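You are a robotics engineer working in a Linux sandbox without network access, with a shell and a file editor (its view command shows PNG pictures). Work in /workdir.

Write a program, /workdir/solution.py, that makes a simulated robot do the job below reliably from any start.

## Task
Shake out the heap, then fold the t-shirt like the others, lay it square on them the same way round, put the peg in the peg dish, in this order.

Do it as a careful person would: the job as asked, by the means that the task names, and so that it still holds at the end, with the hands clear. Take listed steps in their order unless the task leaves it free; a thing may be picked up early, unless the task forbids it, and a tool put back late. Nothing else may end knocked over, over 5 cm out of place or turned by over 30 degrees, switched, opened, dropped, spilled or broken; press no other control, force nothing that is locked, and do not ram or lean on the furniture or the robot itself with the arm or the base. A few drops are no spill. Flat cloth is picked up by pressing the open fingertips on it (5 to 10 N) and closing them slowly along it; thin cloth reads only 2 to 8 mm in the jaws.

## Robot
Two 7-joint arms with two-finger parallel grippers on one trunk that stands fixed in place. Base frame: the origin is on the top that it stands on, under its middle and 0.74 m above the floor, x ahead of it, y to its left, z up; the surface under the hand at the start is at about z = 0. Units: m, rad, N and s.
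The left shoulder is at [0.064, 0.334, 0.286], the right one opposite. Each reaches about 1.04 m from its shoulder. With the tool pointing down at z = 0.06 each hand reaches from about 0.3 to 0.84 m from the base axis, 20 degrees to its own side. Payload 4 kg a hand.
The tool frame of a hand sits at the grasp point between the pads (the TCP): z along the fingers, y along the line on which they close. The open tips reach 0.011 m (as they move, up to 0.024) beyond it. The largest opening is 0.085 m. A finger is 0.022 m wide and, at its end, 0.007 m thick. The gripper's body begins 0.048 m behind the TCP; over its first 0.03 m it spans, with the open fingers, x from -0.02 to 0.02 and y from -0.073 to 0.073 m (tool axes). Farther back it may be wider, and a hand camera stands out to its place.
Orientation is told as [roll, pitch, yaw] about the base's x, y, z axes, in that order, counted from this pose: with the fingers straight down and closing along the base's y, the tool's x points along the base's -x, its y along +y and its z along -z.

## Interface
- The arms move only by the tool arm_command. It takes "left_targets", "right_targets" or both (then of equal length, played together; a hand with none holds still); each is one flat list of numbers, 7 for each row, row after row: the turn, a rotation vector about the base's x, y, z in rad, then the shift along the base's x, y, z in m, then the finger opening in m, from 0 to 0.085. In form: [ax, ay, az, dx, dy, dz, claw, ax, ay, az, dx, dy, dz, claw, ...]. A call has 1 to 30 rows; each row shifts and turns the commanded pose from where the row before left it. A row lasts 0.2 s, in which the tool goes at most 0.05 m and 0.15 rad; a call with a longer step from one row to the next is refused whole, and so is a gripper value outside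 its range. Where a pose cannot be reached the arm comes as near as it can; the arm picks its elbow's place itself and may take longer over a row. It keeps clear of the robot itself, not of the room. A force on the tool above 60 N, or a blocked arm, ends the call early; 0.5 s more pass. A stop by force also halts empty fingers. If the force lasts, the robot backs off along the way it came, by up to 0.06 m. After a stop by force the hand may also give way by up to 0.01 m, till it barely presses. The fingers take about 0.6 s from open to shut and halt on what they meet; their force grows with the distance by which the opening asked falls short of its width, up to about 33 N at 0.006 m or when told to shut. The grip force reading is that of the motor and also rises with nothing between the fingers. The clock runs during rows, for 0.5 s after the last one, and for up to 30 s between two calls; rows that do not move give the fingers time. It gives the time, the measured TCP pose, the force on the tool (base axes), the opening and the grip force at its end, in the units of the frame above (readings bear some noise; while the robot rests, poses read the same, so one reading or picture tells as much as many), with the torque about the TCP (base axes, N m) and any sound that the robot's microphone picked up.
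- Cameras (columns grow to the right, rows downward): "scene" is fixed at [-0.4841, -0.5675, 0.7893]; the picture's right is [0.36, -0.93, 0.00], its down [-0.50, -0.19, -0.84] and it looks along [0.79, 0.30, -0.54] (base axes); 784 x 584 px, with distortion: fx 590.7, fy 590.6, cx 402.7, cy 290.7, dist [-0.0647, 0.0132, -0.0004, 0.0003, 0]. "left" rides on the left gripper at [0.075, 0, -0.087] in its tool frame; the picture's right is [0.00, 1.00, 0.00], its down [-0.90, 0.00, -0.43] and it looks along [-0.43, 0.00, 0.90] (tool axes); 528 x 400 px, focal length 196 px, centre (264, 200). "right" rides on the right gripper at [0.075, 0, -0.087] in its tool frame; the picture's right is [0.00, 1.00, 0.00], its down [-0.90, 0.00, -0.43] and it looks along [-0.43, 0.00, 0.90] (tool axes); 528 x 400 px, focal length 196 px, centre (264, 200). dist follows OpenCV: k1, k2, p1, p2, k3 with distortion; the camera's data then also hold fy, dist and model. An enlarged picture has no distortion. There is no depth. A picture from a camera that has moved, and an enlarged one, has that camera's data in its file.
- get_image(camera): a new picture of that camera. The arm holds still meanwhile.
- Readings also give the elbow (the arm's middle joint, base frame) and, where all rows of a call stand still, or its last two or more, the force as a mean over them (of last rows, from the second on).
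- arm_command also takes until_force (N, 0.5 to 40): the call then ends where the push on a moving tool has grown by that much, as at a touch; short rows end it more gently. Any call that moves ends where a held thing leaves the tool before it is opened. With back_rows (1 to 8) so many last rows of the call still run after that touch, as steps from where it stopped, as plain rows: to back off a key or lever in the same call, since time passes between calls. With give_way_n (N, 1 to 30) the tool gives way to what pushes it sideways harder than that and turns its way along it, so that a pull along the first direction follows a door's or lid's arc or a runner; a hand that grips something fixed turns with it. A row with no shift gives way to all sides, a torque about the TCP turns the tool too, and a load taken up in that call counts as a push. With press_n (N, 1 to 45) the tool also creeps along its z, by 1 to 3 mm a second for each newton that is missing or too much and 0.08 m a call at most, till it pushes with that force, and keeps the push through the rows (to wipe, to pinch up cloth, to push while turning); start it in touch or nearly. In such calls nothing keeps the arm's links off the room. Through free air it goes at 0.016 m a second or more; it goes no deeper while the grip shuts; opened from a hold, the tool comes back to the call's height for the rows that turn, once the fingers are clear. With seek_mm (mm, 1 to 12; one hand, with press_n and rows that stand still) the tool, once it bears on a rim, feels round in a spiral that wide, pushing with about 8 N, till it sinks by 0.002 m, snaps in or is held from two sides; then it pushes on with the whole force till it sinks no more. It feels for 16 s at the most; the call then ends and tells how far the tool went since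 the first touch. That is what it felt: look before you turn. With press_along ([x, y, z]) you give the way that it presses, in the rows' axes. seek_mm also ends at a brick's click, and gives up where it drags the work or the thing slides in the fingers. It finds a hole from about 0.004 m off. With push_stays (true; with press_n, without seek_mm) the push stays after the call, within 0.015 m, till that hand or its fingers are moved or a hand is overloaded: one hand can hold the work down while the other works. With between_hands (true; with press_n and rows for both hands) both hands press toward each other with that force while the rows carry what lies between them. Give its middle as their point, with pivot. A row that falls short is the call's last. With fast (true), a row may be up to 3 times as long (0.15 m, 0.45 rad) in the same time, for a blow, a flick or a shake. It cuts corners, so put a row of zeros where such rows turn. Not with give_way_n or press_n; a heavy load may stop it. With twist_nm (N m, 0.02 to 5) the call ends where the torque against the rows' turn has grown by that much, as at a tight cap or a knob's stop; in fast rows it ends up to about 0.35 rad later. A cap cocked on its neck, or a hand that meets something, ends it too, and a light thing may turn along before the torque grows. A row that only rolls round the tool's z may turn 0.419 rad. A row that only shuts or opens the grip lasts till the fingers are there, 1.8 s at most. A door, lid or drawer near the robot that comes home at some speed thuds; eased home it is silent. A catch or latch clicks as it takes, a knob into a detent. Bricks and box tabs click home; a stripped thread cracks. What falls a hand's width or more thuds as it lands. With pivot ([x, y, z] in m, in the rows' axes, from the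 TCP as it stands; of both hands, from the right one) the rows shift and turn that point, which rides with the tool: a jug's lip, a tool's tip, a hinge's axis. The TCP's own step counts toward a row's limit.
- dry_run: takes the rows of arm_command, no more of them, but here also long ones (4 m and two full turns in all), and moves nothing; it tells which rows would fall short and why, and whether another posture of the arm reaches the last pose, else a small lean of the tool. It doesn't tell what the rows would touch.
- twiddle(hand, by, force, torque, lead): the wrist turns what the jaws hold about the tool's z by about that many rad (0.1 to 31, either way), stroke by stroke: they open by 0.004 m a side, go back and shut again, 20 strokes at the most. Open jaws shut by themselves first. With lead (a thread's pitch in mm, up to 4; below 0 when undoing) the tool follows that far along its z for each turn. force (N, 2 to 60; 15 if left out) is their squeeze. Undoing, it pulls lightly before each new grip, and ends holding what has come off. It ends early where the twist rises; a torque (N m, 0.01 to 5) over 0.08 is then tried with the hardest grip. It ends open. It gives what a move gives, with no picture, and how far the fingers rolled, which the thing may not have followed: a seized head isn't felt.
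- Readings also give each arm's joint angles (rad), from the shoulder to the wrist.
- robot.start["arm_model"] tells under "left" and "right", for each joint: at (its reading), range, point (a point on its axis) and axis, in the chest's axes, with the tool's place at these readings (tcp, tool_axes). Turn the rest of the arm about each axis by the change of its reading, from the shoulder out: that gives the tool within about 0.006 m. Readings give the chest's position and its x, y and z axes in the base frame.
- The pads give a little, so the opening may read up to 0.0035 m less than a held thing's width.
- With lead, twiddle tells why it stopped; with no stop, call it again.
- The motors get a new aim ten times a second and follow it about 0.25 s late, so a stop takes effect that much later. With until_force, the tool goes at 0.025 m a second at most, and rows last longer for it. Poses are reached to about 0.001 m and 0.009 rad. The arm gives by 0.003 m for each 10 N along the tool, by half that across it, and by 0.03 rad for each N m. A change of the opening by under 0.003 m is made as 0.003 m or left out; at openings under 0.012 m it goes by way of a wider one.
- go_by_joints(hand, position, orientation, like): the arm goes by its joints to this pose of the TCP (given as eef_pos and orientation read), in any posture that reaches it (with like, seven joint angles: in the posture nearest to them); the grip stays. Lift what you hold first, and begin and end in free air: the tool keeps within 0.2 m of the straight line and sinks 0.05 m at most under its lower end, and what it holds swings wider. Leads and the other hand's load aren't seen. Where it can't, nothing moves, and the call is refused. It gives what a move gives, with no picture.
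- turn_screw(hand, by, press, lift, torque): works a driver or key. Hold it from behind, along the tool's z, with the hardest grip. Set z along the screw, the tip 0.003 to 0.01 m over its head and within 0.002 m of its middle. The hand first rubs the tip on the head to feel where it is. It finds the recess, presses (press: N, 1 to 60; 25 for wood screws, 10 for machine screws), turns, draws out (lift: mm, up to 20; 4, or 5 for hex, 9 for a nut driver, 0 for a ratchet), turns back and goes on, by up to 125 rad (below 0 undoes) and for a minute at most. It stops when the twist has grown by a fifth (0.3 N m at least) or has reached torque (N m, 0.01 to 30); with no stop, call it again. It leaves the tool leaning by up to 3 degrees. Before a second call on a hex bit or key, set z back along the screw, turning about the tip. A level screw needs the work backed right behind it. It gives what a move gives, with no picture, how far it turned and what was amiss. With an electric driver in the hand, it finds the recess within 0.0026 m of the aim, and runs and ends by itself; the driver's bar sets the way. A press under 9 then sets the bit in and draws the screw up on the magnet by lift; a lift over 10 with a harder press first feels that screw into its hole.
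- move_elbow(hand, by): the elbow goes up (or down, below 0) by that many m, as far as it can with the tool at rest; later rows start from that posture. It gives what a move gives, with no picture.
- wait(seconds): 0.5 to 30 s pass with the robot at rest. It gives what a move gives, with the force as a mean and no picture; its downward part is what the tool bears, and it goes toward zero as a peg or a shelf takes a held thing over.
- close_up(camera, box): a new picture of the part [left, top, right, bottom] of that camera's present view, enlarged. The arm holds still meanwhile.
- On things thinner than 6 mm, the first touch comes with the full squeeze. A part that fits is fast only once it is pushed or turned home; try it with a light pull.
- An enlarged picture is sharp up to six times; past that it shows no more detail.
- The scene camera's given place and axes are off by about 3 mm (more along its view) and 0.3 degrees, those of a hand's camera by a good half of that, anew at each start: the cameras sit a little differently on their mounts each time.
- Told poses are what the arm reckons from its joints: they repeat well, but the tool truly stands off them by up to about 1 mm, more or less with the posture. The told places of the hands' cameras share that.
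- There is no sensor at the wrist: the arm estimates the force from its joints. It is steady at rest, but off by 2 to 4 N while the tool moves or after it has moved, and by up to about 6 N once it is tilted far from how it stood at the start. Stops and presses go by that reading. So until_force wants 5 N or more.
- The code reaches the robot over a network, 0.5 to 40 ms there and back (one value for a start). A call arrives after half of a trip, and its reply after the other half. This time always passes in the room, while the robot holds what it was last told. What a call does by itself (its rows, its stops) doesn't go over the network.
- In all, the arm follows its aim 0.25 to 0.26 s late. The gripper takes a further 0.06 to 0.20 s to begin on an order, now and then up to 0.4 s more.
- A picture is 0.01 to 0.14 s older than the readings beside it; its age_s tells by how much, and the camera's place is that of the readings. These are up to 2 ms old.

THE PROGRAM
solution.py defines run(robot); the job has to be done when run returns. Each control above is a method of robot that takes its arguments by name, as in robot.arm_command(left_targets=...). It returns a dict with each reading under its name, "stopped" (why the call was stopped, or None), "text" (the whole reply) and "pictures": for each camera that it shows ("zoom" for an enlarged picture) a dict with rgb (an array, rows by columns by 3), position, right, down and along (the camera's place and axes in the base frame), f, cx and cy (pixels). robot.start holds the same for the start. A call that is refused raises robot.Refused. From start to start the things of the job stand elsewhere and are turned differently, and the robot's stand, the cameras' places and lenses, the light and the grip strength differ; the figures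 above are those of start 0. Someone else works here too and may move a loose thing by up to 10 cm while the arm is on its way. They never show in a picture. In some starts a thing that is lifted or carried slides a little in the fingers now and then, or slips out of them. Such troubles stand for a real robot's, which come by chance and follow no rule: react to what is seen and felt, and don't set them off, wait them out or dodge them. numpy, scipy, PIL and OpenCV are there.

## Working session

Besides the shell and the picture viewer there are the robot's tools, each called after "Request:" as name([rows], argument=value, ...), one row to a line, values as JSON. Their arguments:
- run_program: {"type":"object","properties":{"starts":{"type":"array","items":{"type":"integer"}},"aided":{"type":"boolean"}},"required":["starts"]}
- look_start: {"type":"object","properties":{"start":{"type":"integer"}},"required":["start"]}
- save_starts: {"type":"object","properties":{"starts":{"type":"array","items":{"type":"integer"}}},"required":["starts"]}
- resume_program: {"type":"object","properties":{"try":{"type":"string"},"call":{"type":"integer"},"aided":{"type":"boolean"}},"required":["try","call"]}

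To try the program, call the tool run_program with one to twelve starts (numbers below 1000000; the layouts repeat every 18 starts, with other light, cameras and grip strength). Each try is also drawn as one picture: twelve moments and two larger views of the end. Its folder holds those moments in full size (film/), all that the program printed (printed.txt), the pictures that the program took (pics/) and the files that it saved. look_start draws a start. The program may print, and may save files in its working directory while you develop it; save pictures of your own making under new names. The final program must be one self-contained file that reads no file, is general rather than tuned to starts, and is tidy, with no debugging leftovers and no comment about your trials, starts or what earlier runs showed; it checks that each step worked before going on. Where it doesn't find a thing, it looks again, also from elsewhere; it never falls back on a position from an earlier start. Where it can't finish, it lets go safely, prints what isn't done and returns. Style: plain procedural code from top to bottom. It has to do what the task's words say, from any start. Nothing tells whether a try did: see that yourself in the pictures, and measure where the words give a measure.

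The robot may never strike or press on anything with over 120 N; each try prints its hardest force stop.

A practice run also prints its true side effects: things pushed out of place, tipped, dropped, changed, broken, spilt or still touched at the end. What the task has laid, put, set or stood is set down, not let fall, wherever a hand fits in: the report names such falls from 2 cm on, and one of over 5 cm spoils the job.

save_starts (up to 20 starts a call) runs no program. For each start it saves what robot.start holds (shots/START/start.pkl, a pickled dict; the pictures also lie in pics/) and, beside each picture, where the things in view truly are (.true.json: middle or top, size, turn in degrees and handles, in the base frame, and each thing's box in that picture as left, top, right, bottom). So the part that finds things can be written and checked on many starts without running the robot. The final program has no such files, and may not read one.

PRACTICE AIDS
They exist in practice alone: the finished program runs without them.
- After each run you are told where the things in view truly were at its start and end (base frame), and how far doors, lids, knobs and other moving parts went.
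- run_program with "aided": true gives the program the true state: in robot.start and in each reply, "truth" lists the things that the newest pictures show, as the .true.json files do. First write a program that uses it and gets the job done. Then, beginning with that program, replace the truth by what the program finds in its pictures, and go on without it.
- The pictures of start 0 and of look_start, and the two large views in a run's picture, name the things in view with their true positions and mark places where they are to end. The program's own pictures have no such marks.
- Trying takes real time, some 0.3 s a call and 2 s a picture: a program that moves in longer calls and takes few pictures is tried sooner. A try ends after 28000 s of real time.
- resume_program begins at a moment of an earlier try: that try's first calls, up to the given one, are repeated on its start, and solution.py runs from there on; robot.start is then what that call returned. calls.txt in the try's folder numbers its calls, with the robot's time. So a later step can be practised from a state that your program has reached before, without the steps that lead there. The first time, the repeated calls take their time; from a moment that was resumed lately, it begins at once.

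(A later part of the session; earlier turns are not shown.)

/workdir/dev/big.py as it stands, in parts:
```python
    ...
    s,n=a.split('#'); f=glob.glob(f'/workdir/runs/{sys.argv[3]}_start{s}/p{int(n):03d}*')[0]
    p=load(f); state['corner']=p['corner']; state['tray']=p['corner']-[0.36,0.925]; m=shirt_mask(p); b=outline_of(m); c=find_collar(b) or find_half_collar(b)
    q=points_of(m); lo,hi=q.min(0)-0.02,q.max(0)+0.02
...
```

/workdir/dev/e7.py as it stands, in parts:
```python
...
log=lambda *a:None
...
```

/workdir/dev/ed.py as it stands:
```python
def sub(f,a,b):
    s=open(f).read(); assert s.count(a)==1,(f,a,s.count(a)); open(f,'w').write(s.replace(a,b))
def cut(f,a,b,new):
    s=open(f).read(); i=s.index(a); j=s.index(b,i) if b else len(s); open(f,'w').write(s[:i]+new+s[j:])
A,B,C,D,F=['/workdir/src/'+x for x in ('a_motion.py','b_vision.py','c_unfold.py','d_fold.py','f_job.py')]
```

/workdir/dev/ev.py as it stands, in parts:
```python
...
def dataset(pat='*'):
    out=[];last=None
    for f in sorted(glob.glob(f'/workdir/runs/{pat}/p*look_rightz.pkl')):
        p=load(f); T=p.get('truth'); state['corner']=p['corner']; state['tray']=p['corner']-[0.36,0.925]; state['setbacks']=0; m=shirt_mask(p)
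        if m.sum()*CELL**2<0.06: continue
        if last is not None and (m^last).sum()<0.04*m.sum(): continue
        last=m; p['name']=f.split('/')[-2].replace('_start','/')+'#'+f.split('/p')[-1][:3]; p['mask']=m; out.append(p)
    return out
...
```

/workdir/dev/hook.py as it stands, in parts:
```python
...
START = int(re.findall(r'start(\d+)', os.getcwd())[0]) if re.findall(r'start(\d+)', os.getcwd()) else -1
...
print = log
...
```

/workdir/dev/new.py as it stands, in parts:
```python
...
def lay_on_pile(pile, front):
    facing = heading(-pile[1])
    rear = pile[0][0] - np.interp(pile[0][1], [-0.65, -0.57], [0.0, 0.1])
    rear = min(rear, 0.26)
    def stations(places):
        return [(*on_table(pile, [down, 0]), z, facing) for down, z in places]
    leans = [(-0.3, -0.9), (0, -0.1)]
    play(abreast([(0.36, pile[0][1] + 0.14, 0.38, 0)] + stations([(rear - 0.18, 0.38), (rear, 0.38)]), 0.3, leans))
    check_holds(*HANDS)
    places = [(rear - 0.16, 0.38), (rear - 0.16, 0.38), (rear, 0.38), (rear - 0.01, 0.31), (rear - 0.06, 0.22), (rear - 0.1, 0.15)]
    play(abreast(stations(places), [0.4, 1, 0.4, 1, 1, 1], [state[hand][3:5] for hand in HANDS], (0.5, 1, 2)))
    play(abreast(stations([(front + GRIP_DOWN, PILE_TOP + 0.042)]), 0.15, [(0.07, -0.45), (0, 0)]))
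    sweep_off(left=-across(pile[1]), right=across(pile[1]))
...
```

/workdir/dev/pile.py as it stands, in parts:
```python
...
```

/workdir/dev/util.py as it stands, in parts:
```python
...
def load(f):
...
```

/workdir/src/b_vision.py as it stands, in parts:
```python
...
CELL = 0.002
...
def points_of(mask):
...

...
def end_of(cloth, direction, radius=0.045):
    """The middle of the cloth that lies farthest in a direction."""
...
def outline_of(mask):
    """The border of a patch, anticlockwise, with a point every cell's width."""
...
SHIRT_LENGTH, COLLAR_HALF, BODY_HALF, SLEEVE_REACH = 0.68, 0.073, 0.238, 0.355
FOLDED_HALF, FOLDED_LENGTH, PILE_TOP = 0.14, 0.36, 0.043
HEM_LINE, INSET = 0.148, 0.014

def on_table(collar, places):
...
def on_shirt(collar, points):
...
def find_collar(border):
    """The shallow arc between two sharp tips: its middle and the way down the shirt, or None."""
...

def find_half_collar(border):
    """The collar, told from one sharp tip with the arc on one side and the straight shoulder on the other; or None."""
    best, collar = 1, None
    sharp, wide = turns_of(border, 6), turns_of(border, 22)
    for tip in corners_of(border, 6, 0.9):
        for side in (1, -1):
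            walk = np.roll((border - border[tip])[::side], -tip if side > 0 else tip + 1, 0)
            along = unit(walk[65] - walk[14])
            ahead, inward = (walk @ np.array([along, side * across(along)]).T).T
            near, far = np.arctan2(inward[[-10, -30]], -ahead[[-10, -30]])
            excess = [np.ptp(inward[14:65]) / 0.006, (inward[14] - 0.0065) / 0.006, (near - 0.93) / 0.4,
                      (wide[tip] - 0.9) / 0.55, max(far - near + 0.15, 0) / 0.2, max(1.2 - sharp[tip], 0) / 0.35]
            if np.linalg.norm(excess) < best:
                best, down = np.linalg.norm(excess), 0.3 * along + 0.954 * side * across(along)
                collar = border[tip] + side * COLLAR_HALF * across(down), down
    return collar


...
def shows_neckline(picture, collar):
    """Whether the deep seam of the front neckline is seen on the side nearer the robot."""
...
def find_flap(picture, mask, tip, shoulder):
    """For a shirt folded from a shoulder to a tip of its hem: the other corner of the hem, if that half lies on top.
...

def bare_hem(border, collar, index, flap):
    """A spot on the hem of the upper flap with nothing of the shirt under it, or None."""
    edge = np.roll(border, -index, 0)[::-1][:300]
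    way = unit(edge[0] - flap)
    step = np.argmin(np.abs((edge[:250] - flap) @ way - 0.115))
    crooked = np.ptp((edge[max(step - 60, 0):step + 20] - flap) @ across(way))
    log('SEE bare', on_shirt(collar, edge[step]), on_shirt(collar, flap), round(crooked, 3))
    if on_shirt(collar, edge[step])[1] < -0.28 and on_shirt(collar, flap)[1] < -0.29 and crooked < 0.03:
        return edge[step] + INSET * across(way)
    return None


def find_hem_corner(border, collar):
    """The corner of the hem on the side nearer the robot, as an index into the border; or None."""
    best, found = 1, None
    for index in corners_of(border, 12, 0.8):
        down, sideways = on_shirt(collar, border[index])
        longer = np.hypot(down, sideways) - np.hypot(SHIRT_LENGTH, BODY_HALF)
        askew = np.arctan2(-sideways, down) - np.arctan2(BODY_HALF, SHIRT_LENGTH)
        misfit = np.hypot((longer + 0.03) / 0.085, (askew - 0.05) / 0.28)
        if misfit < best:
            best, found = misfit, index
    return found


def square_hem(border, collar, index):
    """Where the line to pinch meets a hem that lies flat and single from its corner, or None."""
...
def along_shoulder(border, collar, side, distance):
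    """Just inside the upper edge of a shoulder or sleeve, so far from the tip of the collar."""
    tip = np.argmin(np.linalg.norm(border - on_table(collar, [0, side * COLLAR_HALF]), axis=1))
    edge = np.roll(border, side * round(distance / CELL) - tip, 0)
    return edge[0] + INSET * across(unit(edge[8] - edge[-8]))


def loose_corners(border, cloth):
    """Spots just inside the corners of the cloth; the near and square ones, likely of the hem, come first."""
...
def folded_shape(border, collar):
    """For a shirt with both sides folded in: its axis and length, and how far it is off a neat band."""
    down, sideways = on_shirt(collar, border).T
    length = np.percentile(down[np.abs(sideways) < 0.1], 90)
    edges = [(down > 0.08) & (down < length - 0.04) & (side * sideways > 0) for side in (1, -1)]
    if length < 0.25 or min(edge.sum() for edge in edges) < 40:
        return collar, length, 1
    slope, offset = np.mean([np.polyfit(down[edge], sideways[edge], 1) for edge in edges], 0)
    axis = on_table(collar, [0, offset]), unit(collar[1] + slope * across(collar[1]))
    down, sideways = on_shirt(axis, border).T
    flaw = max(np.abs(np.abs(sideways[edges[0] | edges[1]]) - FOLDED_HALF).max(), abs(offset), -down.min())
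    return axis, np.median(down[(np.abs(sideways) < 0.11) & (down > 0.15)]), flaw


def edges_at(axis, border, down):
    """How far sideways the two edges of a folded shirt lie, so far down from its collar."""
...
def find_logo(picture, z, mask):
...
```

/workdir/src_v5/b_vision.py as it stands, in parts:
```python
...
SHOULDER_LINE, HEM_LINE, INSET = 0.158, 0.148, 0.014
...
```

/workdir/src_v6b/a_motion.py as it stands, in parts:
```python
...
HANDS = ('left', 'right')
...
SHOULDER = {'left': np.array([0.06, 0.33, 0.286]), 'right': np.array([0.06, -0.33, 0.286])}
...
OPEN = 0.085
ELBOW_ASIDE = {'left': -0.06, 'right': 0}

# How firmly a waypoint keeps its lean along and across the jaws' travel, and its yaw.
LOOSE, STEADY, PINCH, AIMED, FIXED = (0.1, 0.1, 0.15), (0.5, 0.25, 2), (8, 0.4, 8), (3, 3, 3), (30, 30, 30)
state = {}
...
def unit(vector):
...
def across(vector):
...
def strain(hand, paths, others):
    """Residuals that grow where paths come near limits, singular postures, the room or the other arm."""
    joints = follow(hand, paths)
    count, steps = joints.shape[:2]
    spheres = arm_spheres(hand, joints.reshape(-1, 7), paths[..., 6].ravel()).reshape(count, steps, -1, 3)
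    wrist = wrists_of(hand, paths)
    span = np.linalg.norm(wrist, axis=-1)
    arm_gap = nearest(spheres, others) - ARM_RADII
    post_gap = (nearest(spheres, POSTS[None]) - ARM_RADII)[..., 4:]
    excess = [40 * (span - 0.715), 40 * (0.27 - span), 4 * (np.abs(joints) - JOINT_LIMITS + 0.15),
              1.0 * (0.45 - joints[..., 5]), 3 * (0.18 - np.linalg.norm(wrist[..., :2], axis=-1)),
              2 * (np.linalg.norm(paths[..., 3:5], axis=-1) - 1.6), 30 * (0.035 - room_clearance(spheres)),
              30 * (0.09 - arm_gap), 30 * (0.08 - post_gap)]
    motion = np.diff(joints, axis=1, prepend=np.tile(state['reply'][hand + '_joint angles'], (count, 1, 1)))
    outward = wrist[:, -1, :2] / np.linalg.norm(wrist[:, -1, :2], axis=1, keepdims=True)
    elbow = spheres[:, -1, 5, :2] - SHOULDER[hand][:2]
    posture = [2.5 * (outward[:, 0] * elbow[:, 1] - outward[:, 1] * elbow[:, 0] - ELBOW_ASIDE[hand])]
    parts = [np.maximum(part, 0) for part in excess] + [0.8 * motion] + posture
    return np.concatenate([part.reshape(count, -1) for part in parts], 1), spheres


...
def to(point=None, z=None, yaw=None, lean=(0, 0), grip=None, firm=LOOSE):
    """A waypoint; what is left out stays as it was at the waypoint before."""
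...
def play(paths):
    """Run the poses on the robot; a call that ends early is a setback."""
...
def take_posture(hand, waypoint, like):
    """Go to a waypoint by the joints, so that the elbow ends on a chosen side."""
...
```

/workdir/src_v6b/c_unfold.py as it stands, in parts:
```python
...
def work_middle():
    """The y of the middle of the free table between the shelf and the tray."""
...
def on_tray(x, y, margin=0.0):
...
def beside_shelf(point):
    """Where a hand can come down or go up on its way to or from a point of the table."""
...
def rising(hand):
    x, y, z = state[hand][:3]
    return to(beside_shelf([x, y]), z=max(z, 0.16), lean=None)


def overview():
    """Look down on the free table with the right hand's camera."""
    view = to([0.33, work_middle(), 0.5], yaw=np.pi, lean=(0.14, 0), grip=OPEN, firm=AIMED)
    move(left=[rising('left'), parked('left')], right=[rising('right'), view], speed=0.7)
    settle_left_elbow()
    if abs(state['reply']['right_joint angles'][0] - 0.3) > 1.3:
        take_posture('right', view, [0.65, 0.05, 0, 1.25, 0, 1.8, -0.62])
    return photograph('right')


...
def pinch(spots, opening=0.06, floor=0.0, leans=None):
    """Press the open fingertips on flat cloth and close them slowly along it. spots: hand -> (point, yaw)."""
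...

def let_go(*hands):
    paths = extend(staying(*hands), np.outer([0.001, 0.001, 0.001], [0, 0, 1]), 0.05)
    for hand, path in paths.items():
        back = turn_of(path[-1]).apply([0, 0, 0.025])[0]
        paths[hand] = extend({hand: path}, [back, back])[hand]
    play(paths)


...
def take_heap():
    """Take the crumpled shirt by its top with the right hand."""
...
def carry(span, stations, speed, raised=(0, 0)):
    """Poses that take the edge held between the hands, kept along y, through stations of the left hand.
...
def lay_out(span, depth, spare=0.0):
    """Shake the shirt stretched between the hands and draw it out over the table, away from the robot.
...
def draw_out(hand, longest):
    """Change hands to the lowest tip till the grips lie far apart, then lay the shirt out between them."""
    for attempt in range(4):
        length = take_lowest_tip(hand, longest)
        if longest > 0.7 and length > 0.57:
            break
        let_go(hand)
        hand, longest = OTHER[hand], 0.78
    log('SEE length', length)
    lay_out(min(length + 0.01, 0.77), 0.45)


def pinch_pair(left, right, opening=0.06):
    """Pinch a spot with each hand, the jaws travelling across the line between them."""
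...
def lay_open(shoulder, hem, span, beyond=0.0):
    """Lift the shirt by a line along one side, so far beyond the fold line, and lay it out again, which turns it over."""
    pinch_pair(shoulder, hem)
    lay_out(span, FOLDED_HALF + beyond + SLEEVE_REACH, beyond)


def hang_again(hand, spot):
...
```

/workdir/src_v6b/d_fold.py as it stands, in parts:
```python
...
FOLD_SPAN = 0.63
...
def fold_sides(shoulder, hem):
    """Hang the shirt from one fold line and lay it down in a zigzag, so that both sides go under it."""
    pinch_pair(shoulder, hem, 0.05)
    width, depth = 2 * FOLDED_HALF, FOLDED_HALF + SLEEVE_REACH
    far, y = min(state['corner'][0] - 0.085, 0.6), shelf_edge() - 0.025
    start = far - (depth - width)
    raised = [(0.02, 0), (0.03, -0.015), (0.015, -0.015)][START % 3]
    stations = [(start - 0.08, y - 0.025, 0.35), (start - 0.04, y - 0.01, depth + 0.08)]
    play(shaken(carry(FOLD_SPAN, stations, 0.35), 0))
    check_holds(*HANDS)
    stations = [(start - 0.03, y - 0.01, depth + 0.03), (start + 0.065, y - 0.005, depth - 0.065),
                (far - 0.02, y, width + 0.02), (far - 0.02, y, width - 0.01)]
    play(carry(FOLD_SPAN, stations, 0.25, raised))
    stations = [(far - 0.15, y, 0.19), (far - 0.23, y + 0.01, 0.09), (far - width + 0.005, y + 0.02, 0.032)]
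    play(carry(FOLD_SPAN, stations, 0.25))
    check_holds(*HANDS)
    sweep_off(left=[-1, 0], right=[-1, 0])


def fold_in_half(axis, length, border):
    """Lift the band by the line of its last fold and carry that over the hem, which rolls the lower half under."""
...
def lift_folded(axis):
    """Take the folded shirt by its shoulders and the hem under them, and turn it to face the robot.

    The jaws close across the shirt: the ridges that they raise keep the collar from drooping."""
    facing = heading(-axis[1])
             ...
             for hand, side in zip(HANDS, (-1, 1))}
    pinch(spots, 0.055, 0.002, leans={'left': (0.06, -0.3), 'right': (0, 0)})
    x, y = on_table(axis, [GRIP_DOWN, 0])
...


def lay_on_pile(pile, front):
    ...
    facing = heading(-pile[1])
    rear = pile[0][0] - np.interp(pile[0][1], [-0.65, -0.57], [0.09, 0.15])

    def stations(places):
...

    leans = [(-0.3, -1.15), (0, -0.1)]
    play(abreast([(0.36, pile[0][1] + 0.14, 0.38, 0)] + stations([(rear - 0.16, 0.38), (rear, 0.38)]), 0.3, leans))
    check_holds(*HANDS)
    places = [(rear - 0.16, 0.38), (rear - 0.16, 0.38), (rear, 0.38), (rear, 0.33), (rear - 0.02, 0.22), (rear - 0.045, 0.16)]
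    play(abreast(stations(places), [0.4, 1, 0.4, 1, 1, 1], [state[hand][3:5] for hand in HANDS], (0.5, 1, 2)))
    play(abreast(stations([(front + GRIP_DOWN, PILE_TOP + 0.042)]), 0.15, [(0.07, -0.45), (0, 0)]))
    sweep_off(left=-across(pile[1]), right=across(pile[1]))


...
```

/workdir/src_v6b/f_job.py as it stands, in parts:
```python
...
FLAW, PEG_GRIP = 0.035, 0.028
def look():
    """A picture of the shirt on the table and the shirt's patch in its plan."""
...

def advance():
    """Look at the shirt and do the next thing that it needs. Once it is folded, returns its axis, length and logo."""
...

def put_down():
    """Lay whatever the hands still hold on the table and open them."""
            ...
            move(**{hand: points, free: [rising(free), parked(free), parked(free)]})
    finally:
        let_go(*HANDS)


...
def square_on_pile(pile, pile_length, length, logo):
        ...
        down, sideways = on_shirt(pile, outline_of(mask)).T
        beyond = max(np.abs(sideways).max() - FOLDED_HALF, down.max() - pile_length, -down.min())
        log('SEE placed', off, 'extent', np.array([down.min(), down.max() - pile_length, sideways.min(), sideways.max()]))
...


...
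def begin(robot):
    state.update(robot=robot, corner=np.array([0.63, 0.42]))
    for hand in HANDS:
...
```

View /workdir/v/a.png

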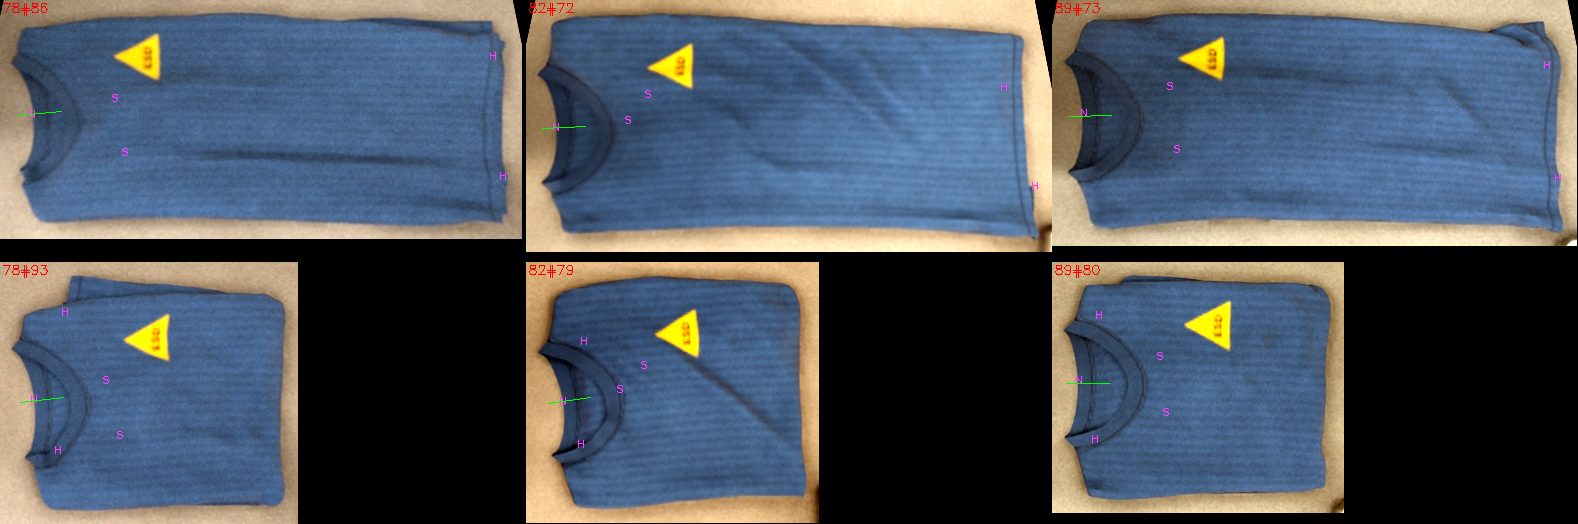

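```bash
cd /workdir && grep -A1 -E "close_up|get_image" runs/029_start78/log.txt | grep " T " | tail -9 | cut -c1-420; ls runs/029_start78 | grep -v "^s[0-9]" | tr '\n' ' '; python dev/pile.py 3 runs/029_start78/p1*square*z.pkl runs/029_start82/p*square*z.pkl runs/029_start89/p*square*z.pkl | head
```

```text
     T {'centre': [0.444, -0.184, 0.011], 'top_z': 0.036, 'own_corners': [[0.368, -0.043, 0.01], [0.561, -0.052, 0.01], [0.389, -0.129, 0.006], [0.466, -0.109, 0.019]], 'lies_open': 0.31, 'neck': [0.44, -0.009, 0.002]}
     T {'centre': [0.444, -0.184, 0.011], 'top_z': 0.036, 'own_corners': [[0.368, -0.043, 0.01], [0.561, -0.052, 0.01], [0.389, -0.129, 0.006], [0.466, -0.109, 0.019]], 'lies_open': 0.31, 'neck': [0.44, -0.009, 0.002]}
     T {'centre': [0.444, -0.184, 0.011], 'top_z': 0.036, 'own_corners': [[0.368, -0.043, 0.01], [0.561, -0.052, 0.01], [0.389, -0.129, 0.006], [0.466, -0.109, 0.019]], 'lies_open': 0.31, 'neck': [0.44, -0.009, 0.002]}
     T {'centre': [0.151, -0.583, 0.059], 'top_z': 0.098, 'own_corners': [[0.264, -0.495, 0.045], [0.279, -0.711, 0.059], [0.146, -0.636, 0.048], [0.167, -0.553, 0.068]], 'lies_open': 0.3, 'neck': [0.328, -0.595, 0.045]}
     T {'centre': [0.151, -0.583, 0.059], 'top_z': 0.098, 'own_corners': [[0.264, -0.495, 0.045], [0.279, -0.711, 0.059], [0.146, -0.636, 0.048], [0.167, -0.553, 0.068]], 'lies_open': 0.3, 'neck': [0.328, -0.595, 0.045]}
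     T {'centre': [0.151, -0.583, 0.059], 'top_z': 0.098, 'own_corners': [[0.264, -0.495, 0.045], [0.279, -0.711, 0.059], [0.146, -0.636, 0.048], [0.167, -0.553, 0.068]], 'lies_open': 0.3, 'neck': [0.328, -0.595, 0.045]}
     T {'centre': [0.151, -0.583, 0.059], 'top_z': 0.098, 'own_corners': [[0.264, -0.495, 0.045], [0.279, -0.711, 0.059], [0.146, -0.636, 0.048], [0.167, -0.553, 0.068]], 'lies_open': 0.3, 'neck': [0.328, -0.595, 0.045]}
     T {'centre': [0.151, -0.583, 0.059], 'top_z': 0.098, 'own_corners': [[0.264, -0.495, 0.045], [0.279, -0.711, 0.059], [0.146, -0.636, 0.048], [0.167, -0.553, 0.068]], 'lies_open': 0.3, 'neck': [0.328, -0.595, 0.045]}
     T {'centre': [0.151, -0.583, 0.059], 'top_z': 0.098, 'own_corners': [[0.264, -0.495, 0.045], [0.279, -0.711, 0.059], [0.146, -0.636, 0.048], [0.167, -0.553, 0.068]], 'lies_open': 0.3, 'neck': [0.328, -0.595, 0.045]}
calls.txt film film.png log.txt p003_view_tray_right.pkl p005_overview_right.pkl p006_look_rightz.pkl p008_overview_right.pkl p012_take_lowest_tip_left.pkl p018_take_lowest_tip_right.pkl p024_take_lowest_tip_left.pkl p031_overview_right.pkl p032_look_rightz.pkl p037_take_lowest_tip_left.pkl p044_overview_right.pkl p045_look_rightz.pkl p050_take_lowest_tip_left.pkl p057_overview_right.pkl p058_look_rightz.pkl p065_overview_right.pkl p066_look_rightz.pkl p073_overview_right.pkl p074_look_rightz.pkl p085_overview_right.pkl p086_look_rightz.pkl p092_overview_right.pkl p093_look_rightz.pkl p095_view_tray_right.pkl p097_overview_right.pkl p098_look_rightz.pkl p111_view_tray_right.pkl p112_square_on_pile_rightz.pkl p114_view_tray_right.pkl p116_put_peg_away_right.pkl p119_put_peg_away_right.pkl p122_view_tray_right.pkl pics printed.txt q077_fold_sides.jpg q079_fold_sides.jpg q081_fold_sides.jpg q101_lift_folded.jpg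 q103_lay_on_pile.jpg q105_lay_on_pile.jpg q107_lay_on_pile.jpg solution.py Traceback (most recent call last):
  File "/workdir/dev/pile.py", line 4, in <module>
    p=load(f); w,e=p['corner']; c=np.array([w-0.565,e-1.085]); res=0.0011
  File "/workdir/dev/util.py", line 4, in load
    if f.endswith('.pkl'): return pickle.load(open(f,'rb'))
                                              ~~~~^^^^^^^^
FileNotFoundError: [Errno 2] No such file or directory: 'runs/029_start89/p*square*z.pkl'
```

View /workdir/v/a.png

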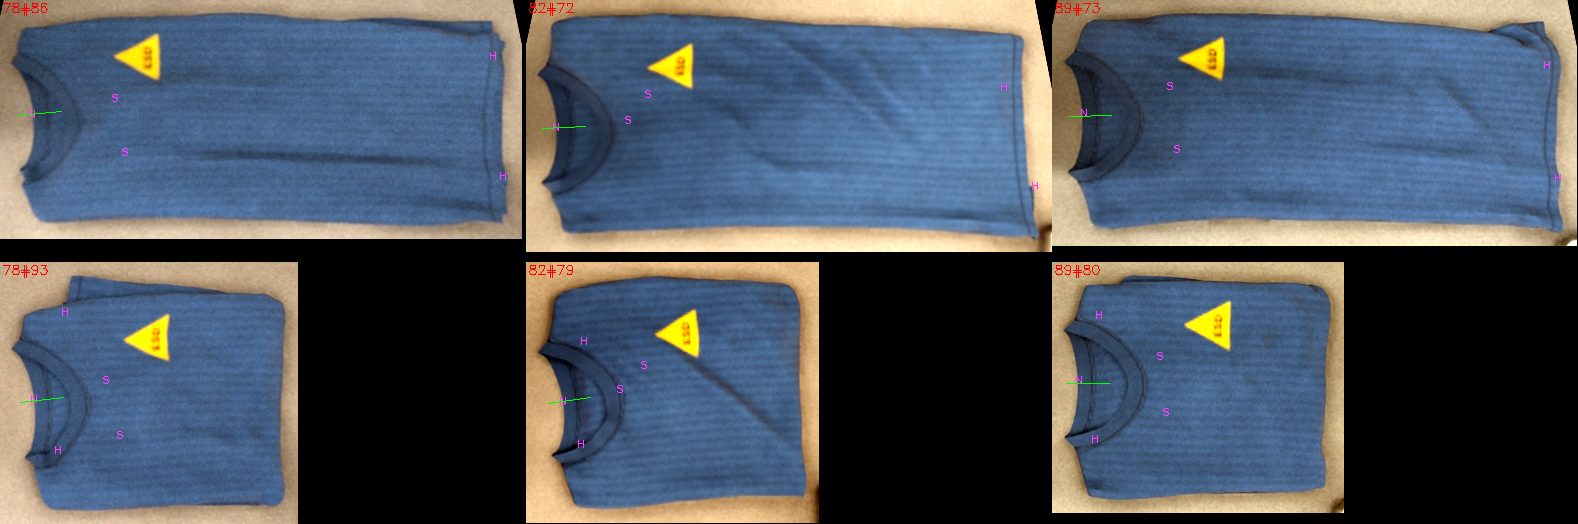

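```bash
cd /workdir && cat dev/pile.py; python dev/pile.py 3 runs/029_start78/p095*.pkl runs/029_start78/p1*square*z.pkl runs/029_start82/p*square*z.pkl | head; python - <<'EOF'
import pickle
p=pickle.load(open('/workdir/runs/029_start78/p112_square_on_pile_rightz.pkl','rb')); print(p['truth'])
EOF
```

```text
import sys; sys.path.insert(0,'/workdir/dev'); from util import *
ims=[]
for f in sys.argv[2:]:
    p=load(f); w,e=p['corner']; c=np.array([w-0.565,e-1.085]); res=0.0011
    im=top(p,0.06,(c[0]-0.25,c[0]+0.25),(c[1]-0.2,c[1]+0.2),res,False)
    im=np.clip((im.astype(float)-np.median(im[150:300,120:240],axis=(0,1)))*2.0+[70,100,140],0,255).astype('u1'); T=p.get('truth')
    if T:
        for k,x in zip('HHSSN',list(T['own_corners'])+[T['neck']]): cv2.putText(im,k,(int((c[1]+0.2-x[1])/res)-3,int((c[0]+0.25-x[0])/res)+3),0,0.35,(255,60,255))
    cv2.putText(im,f.split('runs/')[-1][:17],(2,12),0,0.45,(255,0,0)); ims.append(im)
sheet(ims,int(sys.argv[1]),'/workdir/v/a.png')
{'name': 'blue work t-shirt', 'centre': [0.151, -0.583, 0.059], 'corners': [[-0.01, -0.716, 0.056], [0.328, -0.713, 0.053], [0.319, -0.471, 0.063], [0.015, -0.415, 0.056]], 'top_z': 0.098, 'own_corners': [[0.264, -0.495, 0.045], [0.279, -0.711, 0.059], [0.146, -0.636, 0.048], [0.167, -0.553, 0.068]], 'lies_open': 0.3, 'neck': [0.328, -0.595, 0.045]}
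```

View /workdir/v/a.png

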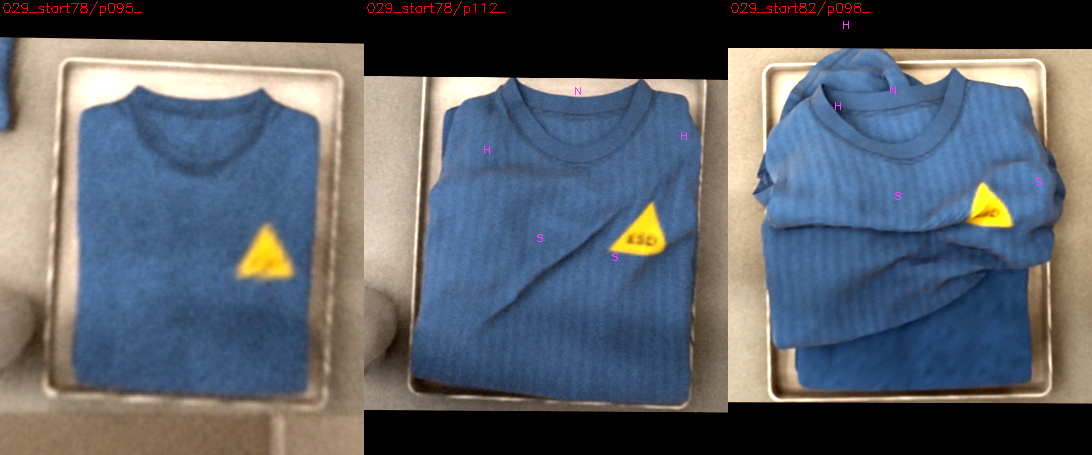

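```bash
cd /workdir && cat > /tmp/e2.py <<'EOF'
exec(open('dev/ed.py').read())
sub(A, "ELBOW_ASIDE = {'left': -0.06, 'right': 0}\n", "")
sub(A, "- ELBOW_ASIDE[hand])]", "- state['elbow'][hand])]")
sub(A, "30 * (0.08 - post_gap)]", "30 * (0.095 - post_gap)]")
sub(F, "state.update(robot=robot, corner=np.array([0.63, 0.42]))", "state.update(robot=robot, corner=np.array([0.63, 0.42]), elbow={'left': -0.06, 'right': 0}, layings=0)")
sub(B, "FOLDED_HALF, FOLDED_LENGTH, PILE_TOP = 0.14, 0.36, 0.043\nHEM_LINE, INSET = 0.148, 0.014", "FOLDED_HALF, FOLDED_LENGTH, PILE_HALF, PILE_TOP = 0.135, 0.36, 0.143, 0.043\nSHOULDER_LINE, HEM_LINE, INSET = 0.084, 0.144, 0.014")
sub(B, "flaw = max(np.abs(np.abs(sideways[edges[0] | edges[1]]) - FOLDED_HALF).max()", "flaw = max(np.abs(np.abs(sideways[edges[0] | edges[1]]) - PILE_HALF).max()")
sub(B, '''def find_half_collar(border):
    """The collar, told from one sharp tip with the arc on one side and the straight shoulder on the other; or None."""
    best, collar = 1, None
''', '''def find_half_collar(border, expected):
    """The collar, told from one sharp tip with the arc on one side and the straight shoulder on the other; or None.

    Where it is expected at the left end of the cloth, a rougher match will do there."""
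    best, collar = 1, None
''')
sub(B, '''            if np.linalg.norm(excess) < best:
                best, down = np.linalg.norm(excess), 0.3 * along + 0.954 * side * across(along)
                collar = border[tip] + side * COLLAR_HALF * across(down), down
''', '''            down = 0.3 * along + 0.954 * side * across(along)
            likely = expected and side > 0 and down[1] < -0.9 and border[tip, 1] > border[:, 1].max() - 0.05
            misfit = np.linalg.norm(excess) / (1.8 if likely else 1)
            if misfit < best:
                best, collar = misfit, (border[tip] + side * COLLAR_HALF * across(down), down)
''')
cut(B, "def bare_hem(", "def find_hem_corner", '''def inside(border, index):
    """The spot to pinch at a point of the border."""
    edge = np.roll(border, -index, 0)
    return edge[0] + INSET * across(unit(edge[8] - edge[-8]))


def bare_hem(border, collar, index, flap):
    """A spot on the hem of the upper flap that has nothing of the shirt under it, or None."""
    edge = np.roll(border, -index, 0)[::-1][:300]
    way = unit(edge[0] - flap)
    step = np.argmin(np.abs((edge[:250] - flap) @ way - 0.105))
    crooked = np.ptp((edge[max(step - 60, 0):step + 20] - flap) @ across(way))
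    log('SEE bare', on_shirt(collar, edge[step]), on_shirt(collar, flap), round(crooked, 3))
    if on_shirt(collar, np.array([edge[step], flap]))[:, 1].max() < -0.295 and crooked < 0.016:
        return inside(border, index - step)
    return None


''')
sub(B, '''    edge = np.roll(border, side * round(distance / CELL) - tip, 0)
    return edge[0] + INSET * across(unit(edge[8] - edge[-8]))
''', '''    return inside(border, tip - side * round(distance / CELL))
''')
sub(C, '''    x, y, z = state[hand][:3]
    return to(beside_shelf([x, y]), z=max(z, 0.16), lean=None)
''', '''    """A waypoint clear of the table, of the shelf and of the foot of the other arm."""
    x, y, z = state[hand][:3]
    if hand == 'left' and y < SHOULDER['right'][1] + 0.1:
        return to([max(x, 0.4), y], z=max(z, 0.2), lean=None)
    return to(beside_shelf([x, y]), z=max(z, 0.16), lean=None)
''')
sub(C, '''    view = to([0.33, work_middle(), 0.5], yaw=np.pi, lean=(0.14, 0), grip=OPEN, firm=AIMED)
''', '''    view = to([0.33, work_middle(), 0.5], yaw=np.pi, lean=(0.14, 0), grip=OPEN, firm=AIMED)
    state['elbow']['right'] = 0
''')
sub(C, '''    pinch_pair(shoulder, hem)
    lay_out(span, FOLDED_HALF + beyond''', '''    state['layings'] += 1
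    pinch_pair(shoulder, hem)
    lay_out(span, FOLDED_HALF + beyond''')
sub(C, '''    for attempt in range(4):
        length = take_lowest_tip''', '''    state['layings'] = 0
    for attempt in range(4):
        length = take_lowest_tip''')
sub(D, "    raised = [(0.02, 0), (0.03, -0.015), (0.015, -0.015)][START % 3]\n", "")
sub(D, "play(carry(FOLD_SPAN, stations, 0.25, raised))", "play(carry(FOLD_SPAN, stations, 0.25, raised=(0.02, 0)))")
sub(D, '''    pinch(spots, 0.055, 0.002''', '''    state['elbow']['right'] = -0.2
    take_posture('right', to(spots['right'][0], z=0.25, yaw=spots['right'][1]), [-0.6, 1.1, -1.5, 1.5, 1.1, 1.3, 0.2])
    pinch(spots, 0.055, 0.002''')
sub(D, "    rear = pile[0][0] - np.interp(pile[0][1], [-0.65, -0.57], [0.09, 0.15])\n", "    rear = min(pile[0][0] - np.interp(on_table(pile, [0.2, 0])[1], [-0.655, -0.57], [0.02, 0.14]), 0.25)\n")
sub(D, "leans = [(-0.3, -1.15), (0, -0.1)]", "leans = [(-0.3, -0.9), (0, -0.1)]")
sub(D, "stations([(rear - 0.16, 0.38), (rear, 0.38)]), 0.3, leans))", "stations([(rear - 0.18, 0.38), (rear, 0.38)]), 0.3, leans))")
sub(D, "(rear, 0.38), (rear, 0.33), (rear - 0.02, 0.22), (rear - 0.045, 0.16)]", "(rear, 0.38), (rear - 0.005, 0.32), (rear - 0.04, 0.22), (rear - 0.08, 0.15)]")
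sub(D, "[(0.07, -0.45), (0, 0)]))", "[(-0.2, -0.4), (0, 0)]))")
cut(F, "def advance():", "def put_down", '''def open_diagonal(picture, mask, border, collar, corner):
    """Open a shirt that lies folded from shoulder to hem, as a book is opened: by the flap on top."""
    cloth = points_of(mask)
    far_end = end_of(cloth, unit([1, 1]))
    flap = find_flap(picture, mask, border[corner], far_end)
    if flap is None:
        near = cloth[np.linalg.norm(cloth - border[corner], axis=1) < 0.06]
        tip = end_of(near, unit(collar[1] - across(collar[1])), 0.035)
        return lay_open(along_shoulder(border, collar, -1, 0.175), tip, 0.595, 0.085)
    hem = bare_hem(border, collar, corner, flap)
    if hem is None:
        return hang_again('left', along_shoulder(border, collar, -1, 0.16))
    log('SEE flap span', np.linalg.norm(far_end - hem))
    return lay_open(far_end, hem, np.linalg.norm(far_end - hem) + 0.005, 0.04)


def advance():
    """Look at the shirt and do the next thing that it needs. Once it is folded, returns its axis, length and logo."""
    picture, mask = look()
    border, cloth = outline_of(mask), points_of(mask)
    collar = (find_collar(border) or find_half_collar(border, state['layings'] > 0)) if state['setbacks'] < 3 else None
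    log('SEE area', round(len(cloth) * CELL ** 2, 3), 'collar', collar)
    if collar and collar[1][1] < -0.35:
        logo = find_logo(picture, 0.022, mask)
        axis, length, flaw = folded_shape(border, collar)
        log('SEE logo', logo is not None and on_shirt(axis, logo), 'shape', axis, length, flaw)
        if flaw < 0.08:
            log('SEE band', [edges_at(axis, border, a * length) for a in (0.12, 0.3, 0.5, 0.7, 0.88)], on_shirt(axis, collar[0]))
        if logo is not None and flaw < FLAW and abs(length - FOLDED_LENGTH) < FLAW:
            return axis, length, on_shirt(axis, logo)
        if logo is not None and flaw < FLAW and abs(length - SHIRT_LENGTH) < FLAW:
            return fold_in_half(axis, length, border)
        corner = find_hem_corner(border, collar)
        if corner is not None and collar[1][0] > 0.4 and border[corner, 0] > cloth[:, 0].max() - 0.12:
            return open_diagonal(picture, mask, border, collar, corner)
        if corner is not None:
            folded_under = on_shirt(collar, border)[:, 1].min() > -0.2
            shoulder = along_shoulder(border, collar, -1, 0.06 if folded_under else SHOULDER_LINE)
            hem = None if folded_under else square_hem(border, collar, corner)
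            log('SEE corner', on_shirt(collar, border[corner]), 'shoulder', shoulder, 'hem', hem, 'neck', shows_neckline(picture, collar))
            if hem is not None and (logo is not None or shows_neckline(picture, collar)):
                return fold_sides(shoulder, hem)
            if state['layings'] < 5:
                return lay_open(shoulder, inside(border, corner + (15 if folded_under else 40)) if hem is None else hem, FOLD_SPAN)
    if collar and len(cloth) * CELL ** 2 > 0.17:
        return hang_again('left', min((along_shoulder(border, collar, side, 0.16) for side in (1, -1)), key=lambda spot: spot[0]))
    corners = [spot for spot in loose_corners(border, cloth) if not on_tray(*spot, 0.05)]
    if len(cloth) * CELL ** 2 < 0.06 or not corners:
        take_heap()
        return draw_out('right', 0.58)
    spot = corners[state['setbacks'] % len(corners)]
    return hang_again('left' if spot[1] > work_middle() + 0.2 else 'right', spot)


''')
sub(F, "    finally:\n        let_go(*HANDS)\n", "    finally:\n        let_go(*(hand for hand in HANDS if state[hand][6] < 0.03))\n")
sub(C, '''def let_go(*hands):
    paths''', '''def let_go(*hands):
    if not hands:
        return
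    paths''')
sub(F, "np.abs(sideways).max() - FOLDED_HALF,", "np.abs(sideways).max() - PILE_HALF,")
sub(D, '''    pinch_pair(shoulder, hem, 0.05)
''', '''    state['layings'] = 1
    pinch_pair(shoulder, hem, 0.05)
''')
EOF
python /tmp/e2.py && sed -i 's/find_half_collar(b)/find_half_collar(b,True)/' dev/big.py dev/f*.py && sed -i "s/state\['setbacks'\]=0; m=/state['setbacks']=0; state['layings']=1; m=/" dev/ev.py && python dev/e7.py '02[679]*' 2>&1 | tail -3
```

```text
(no output)
```

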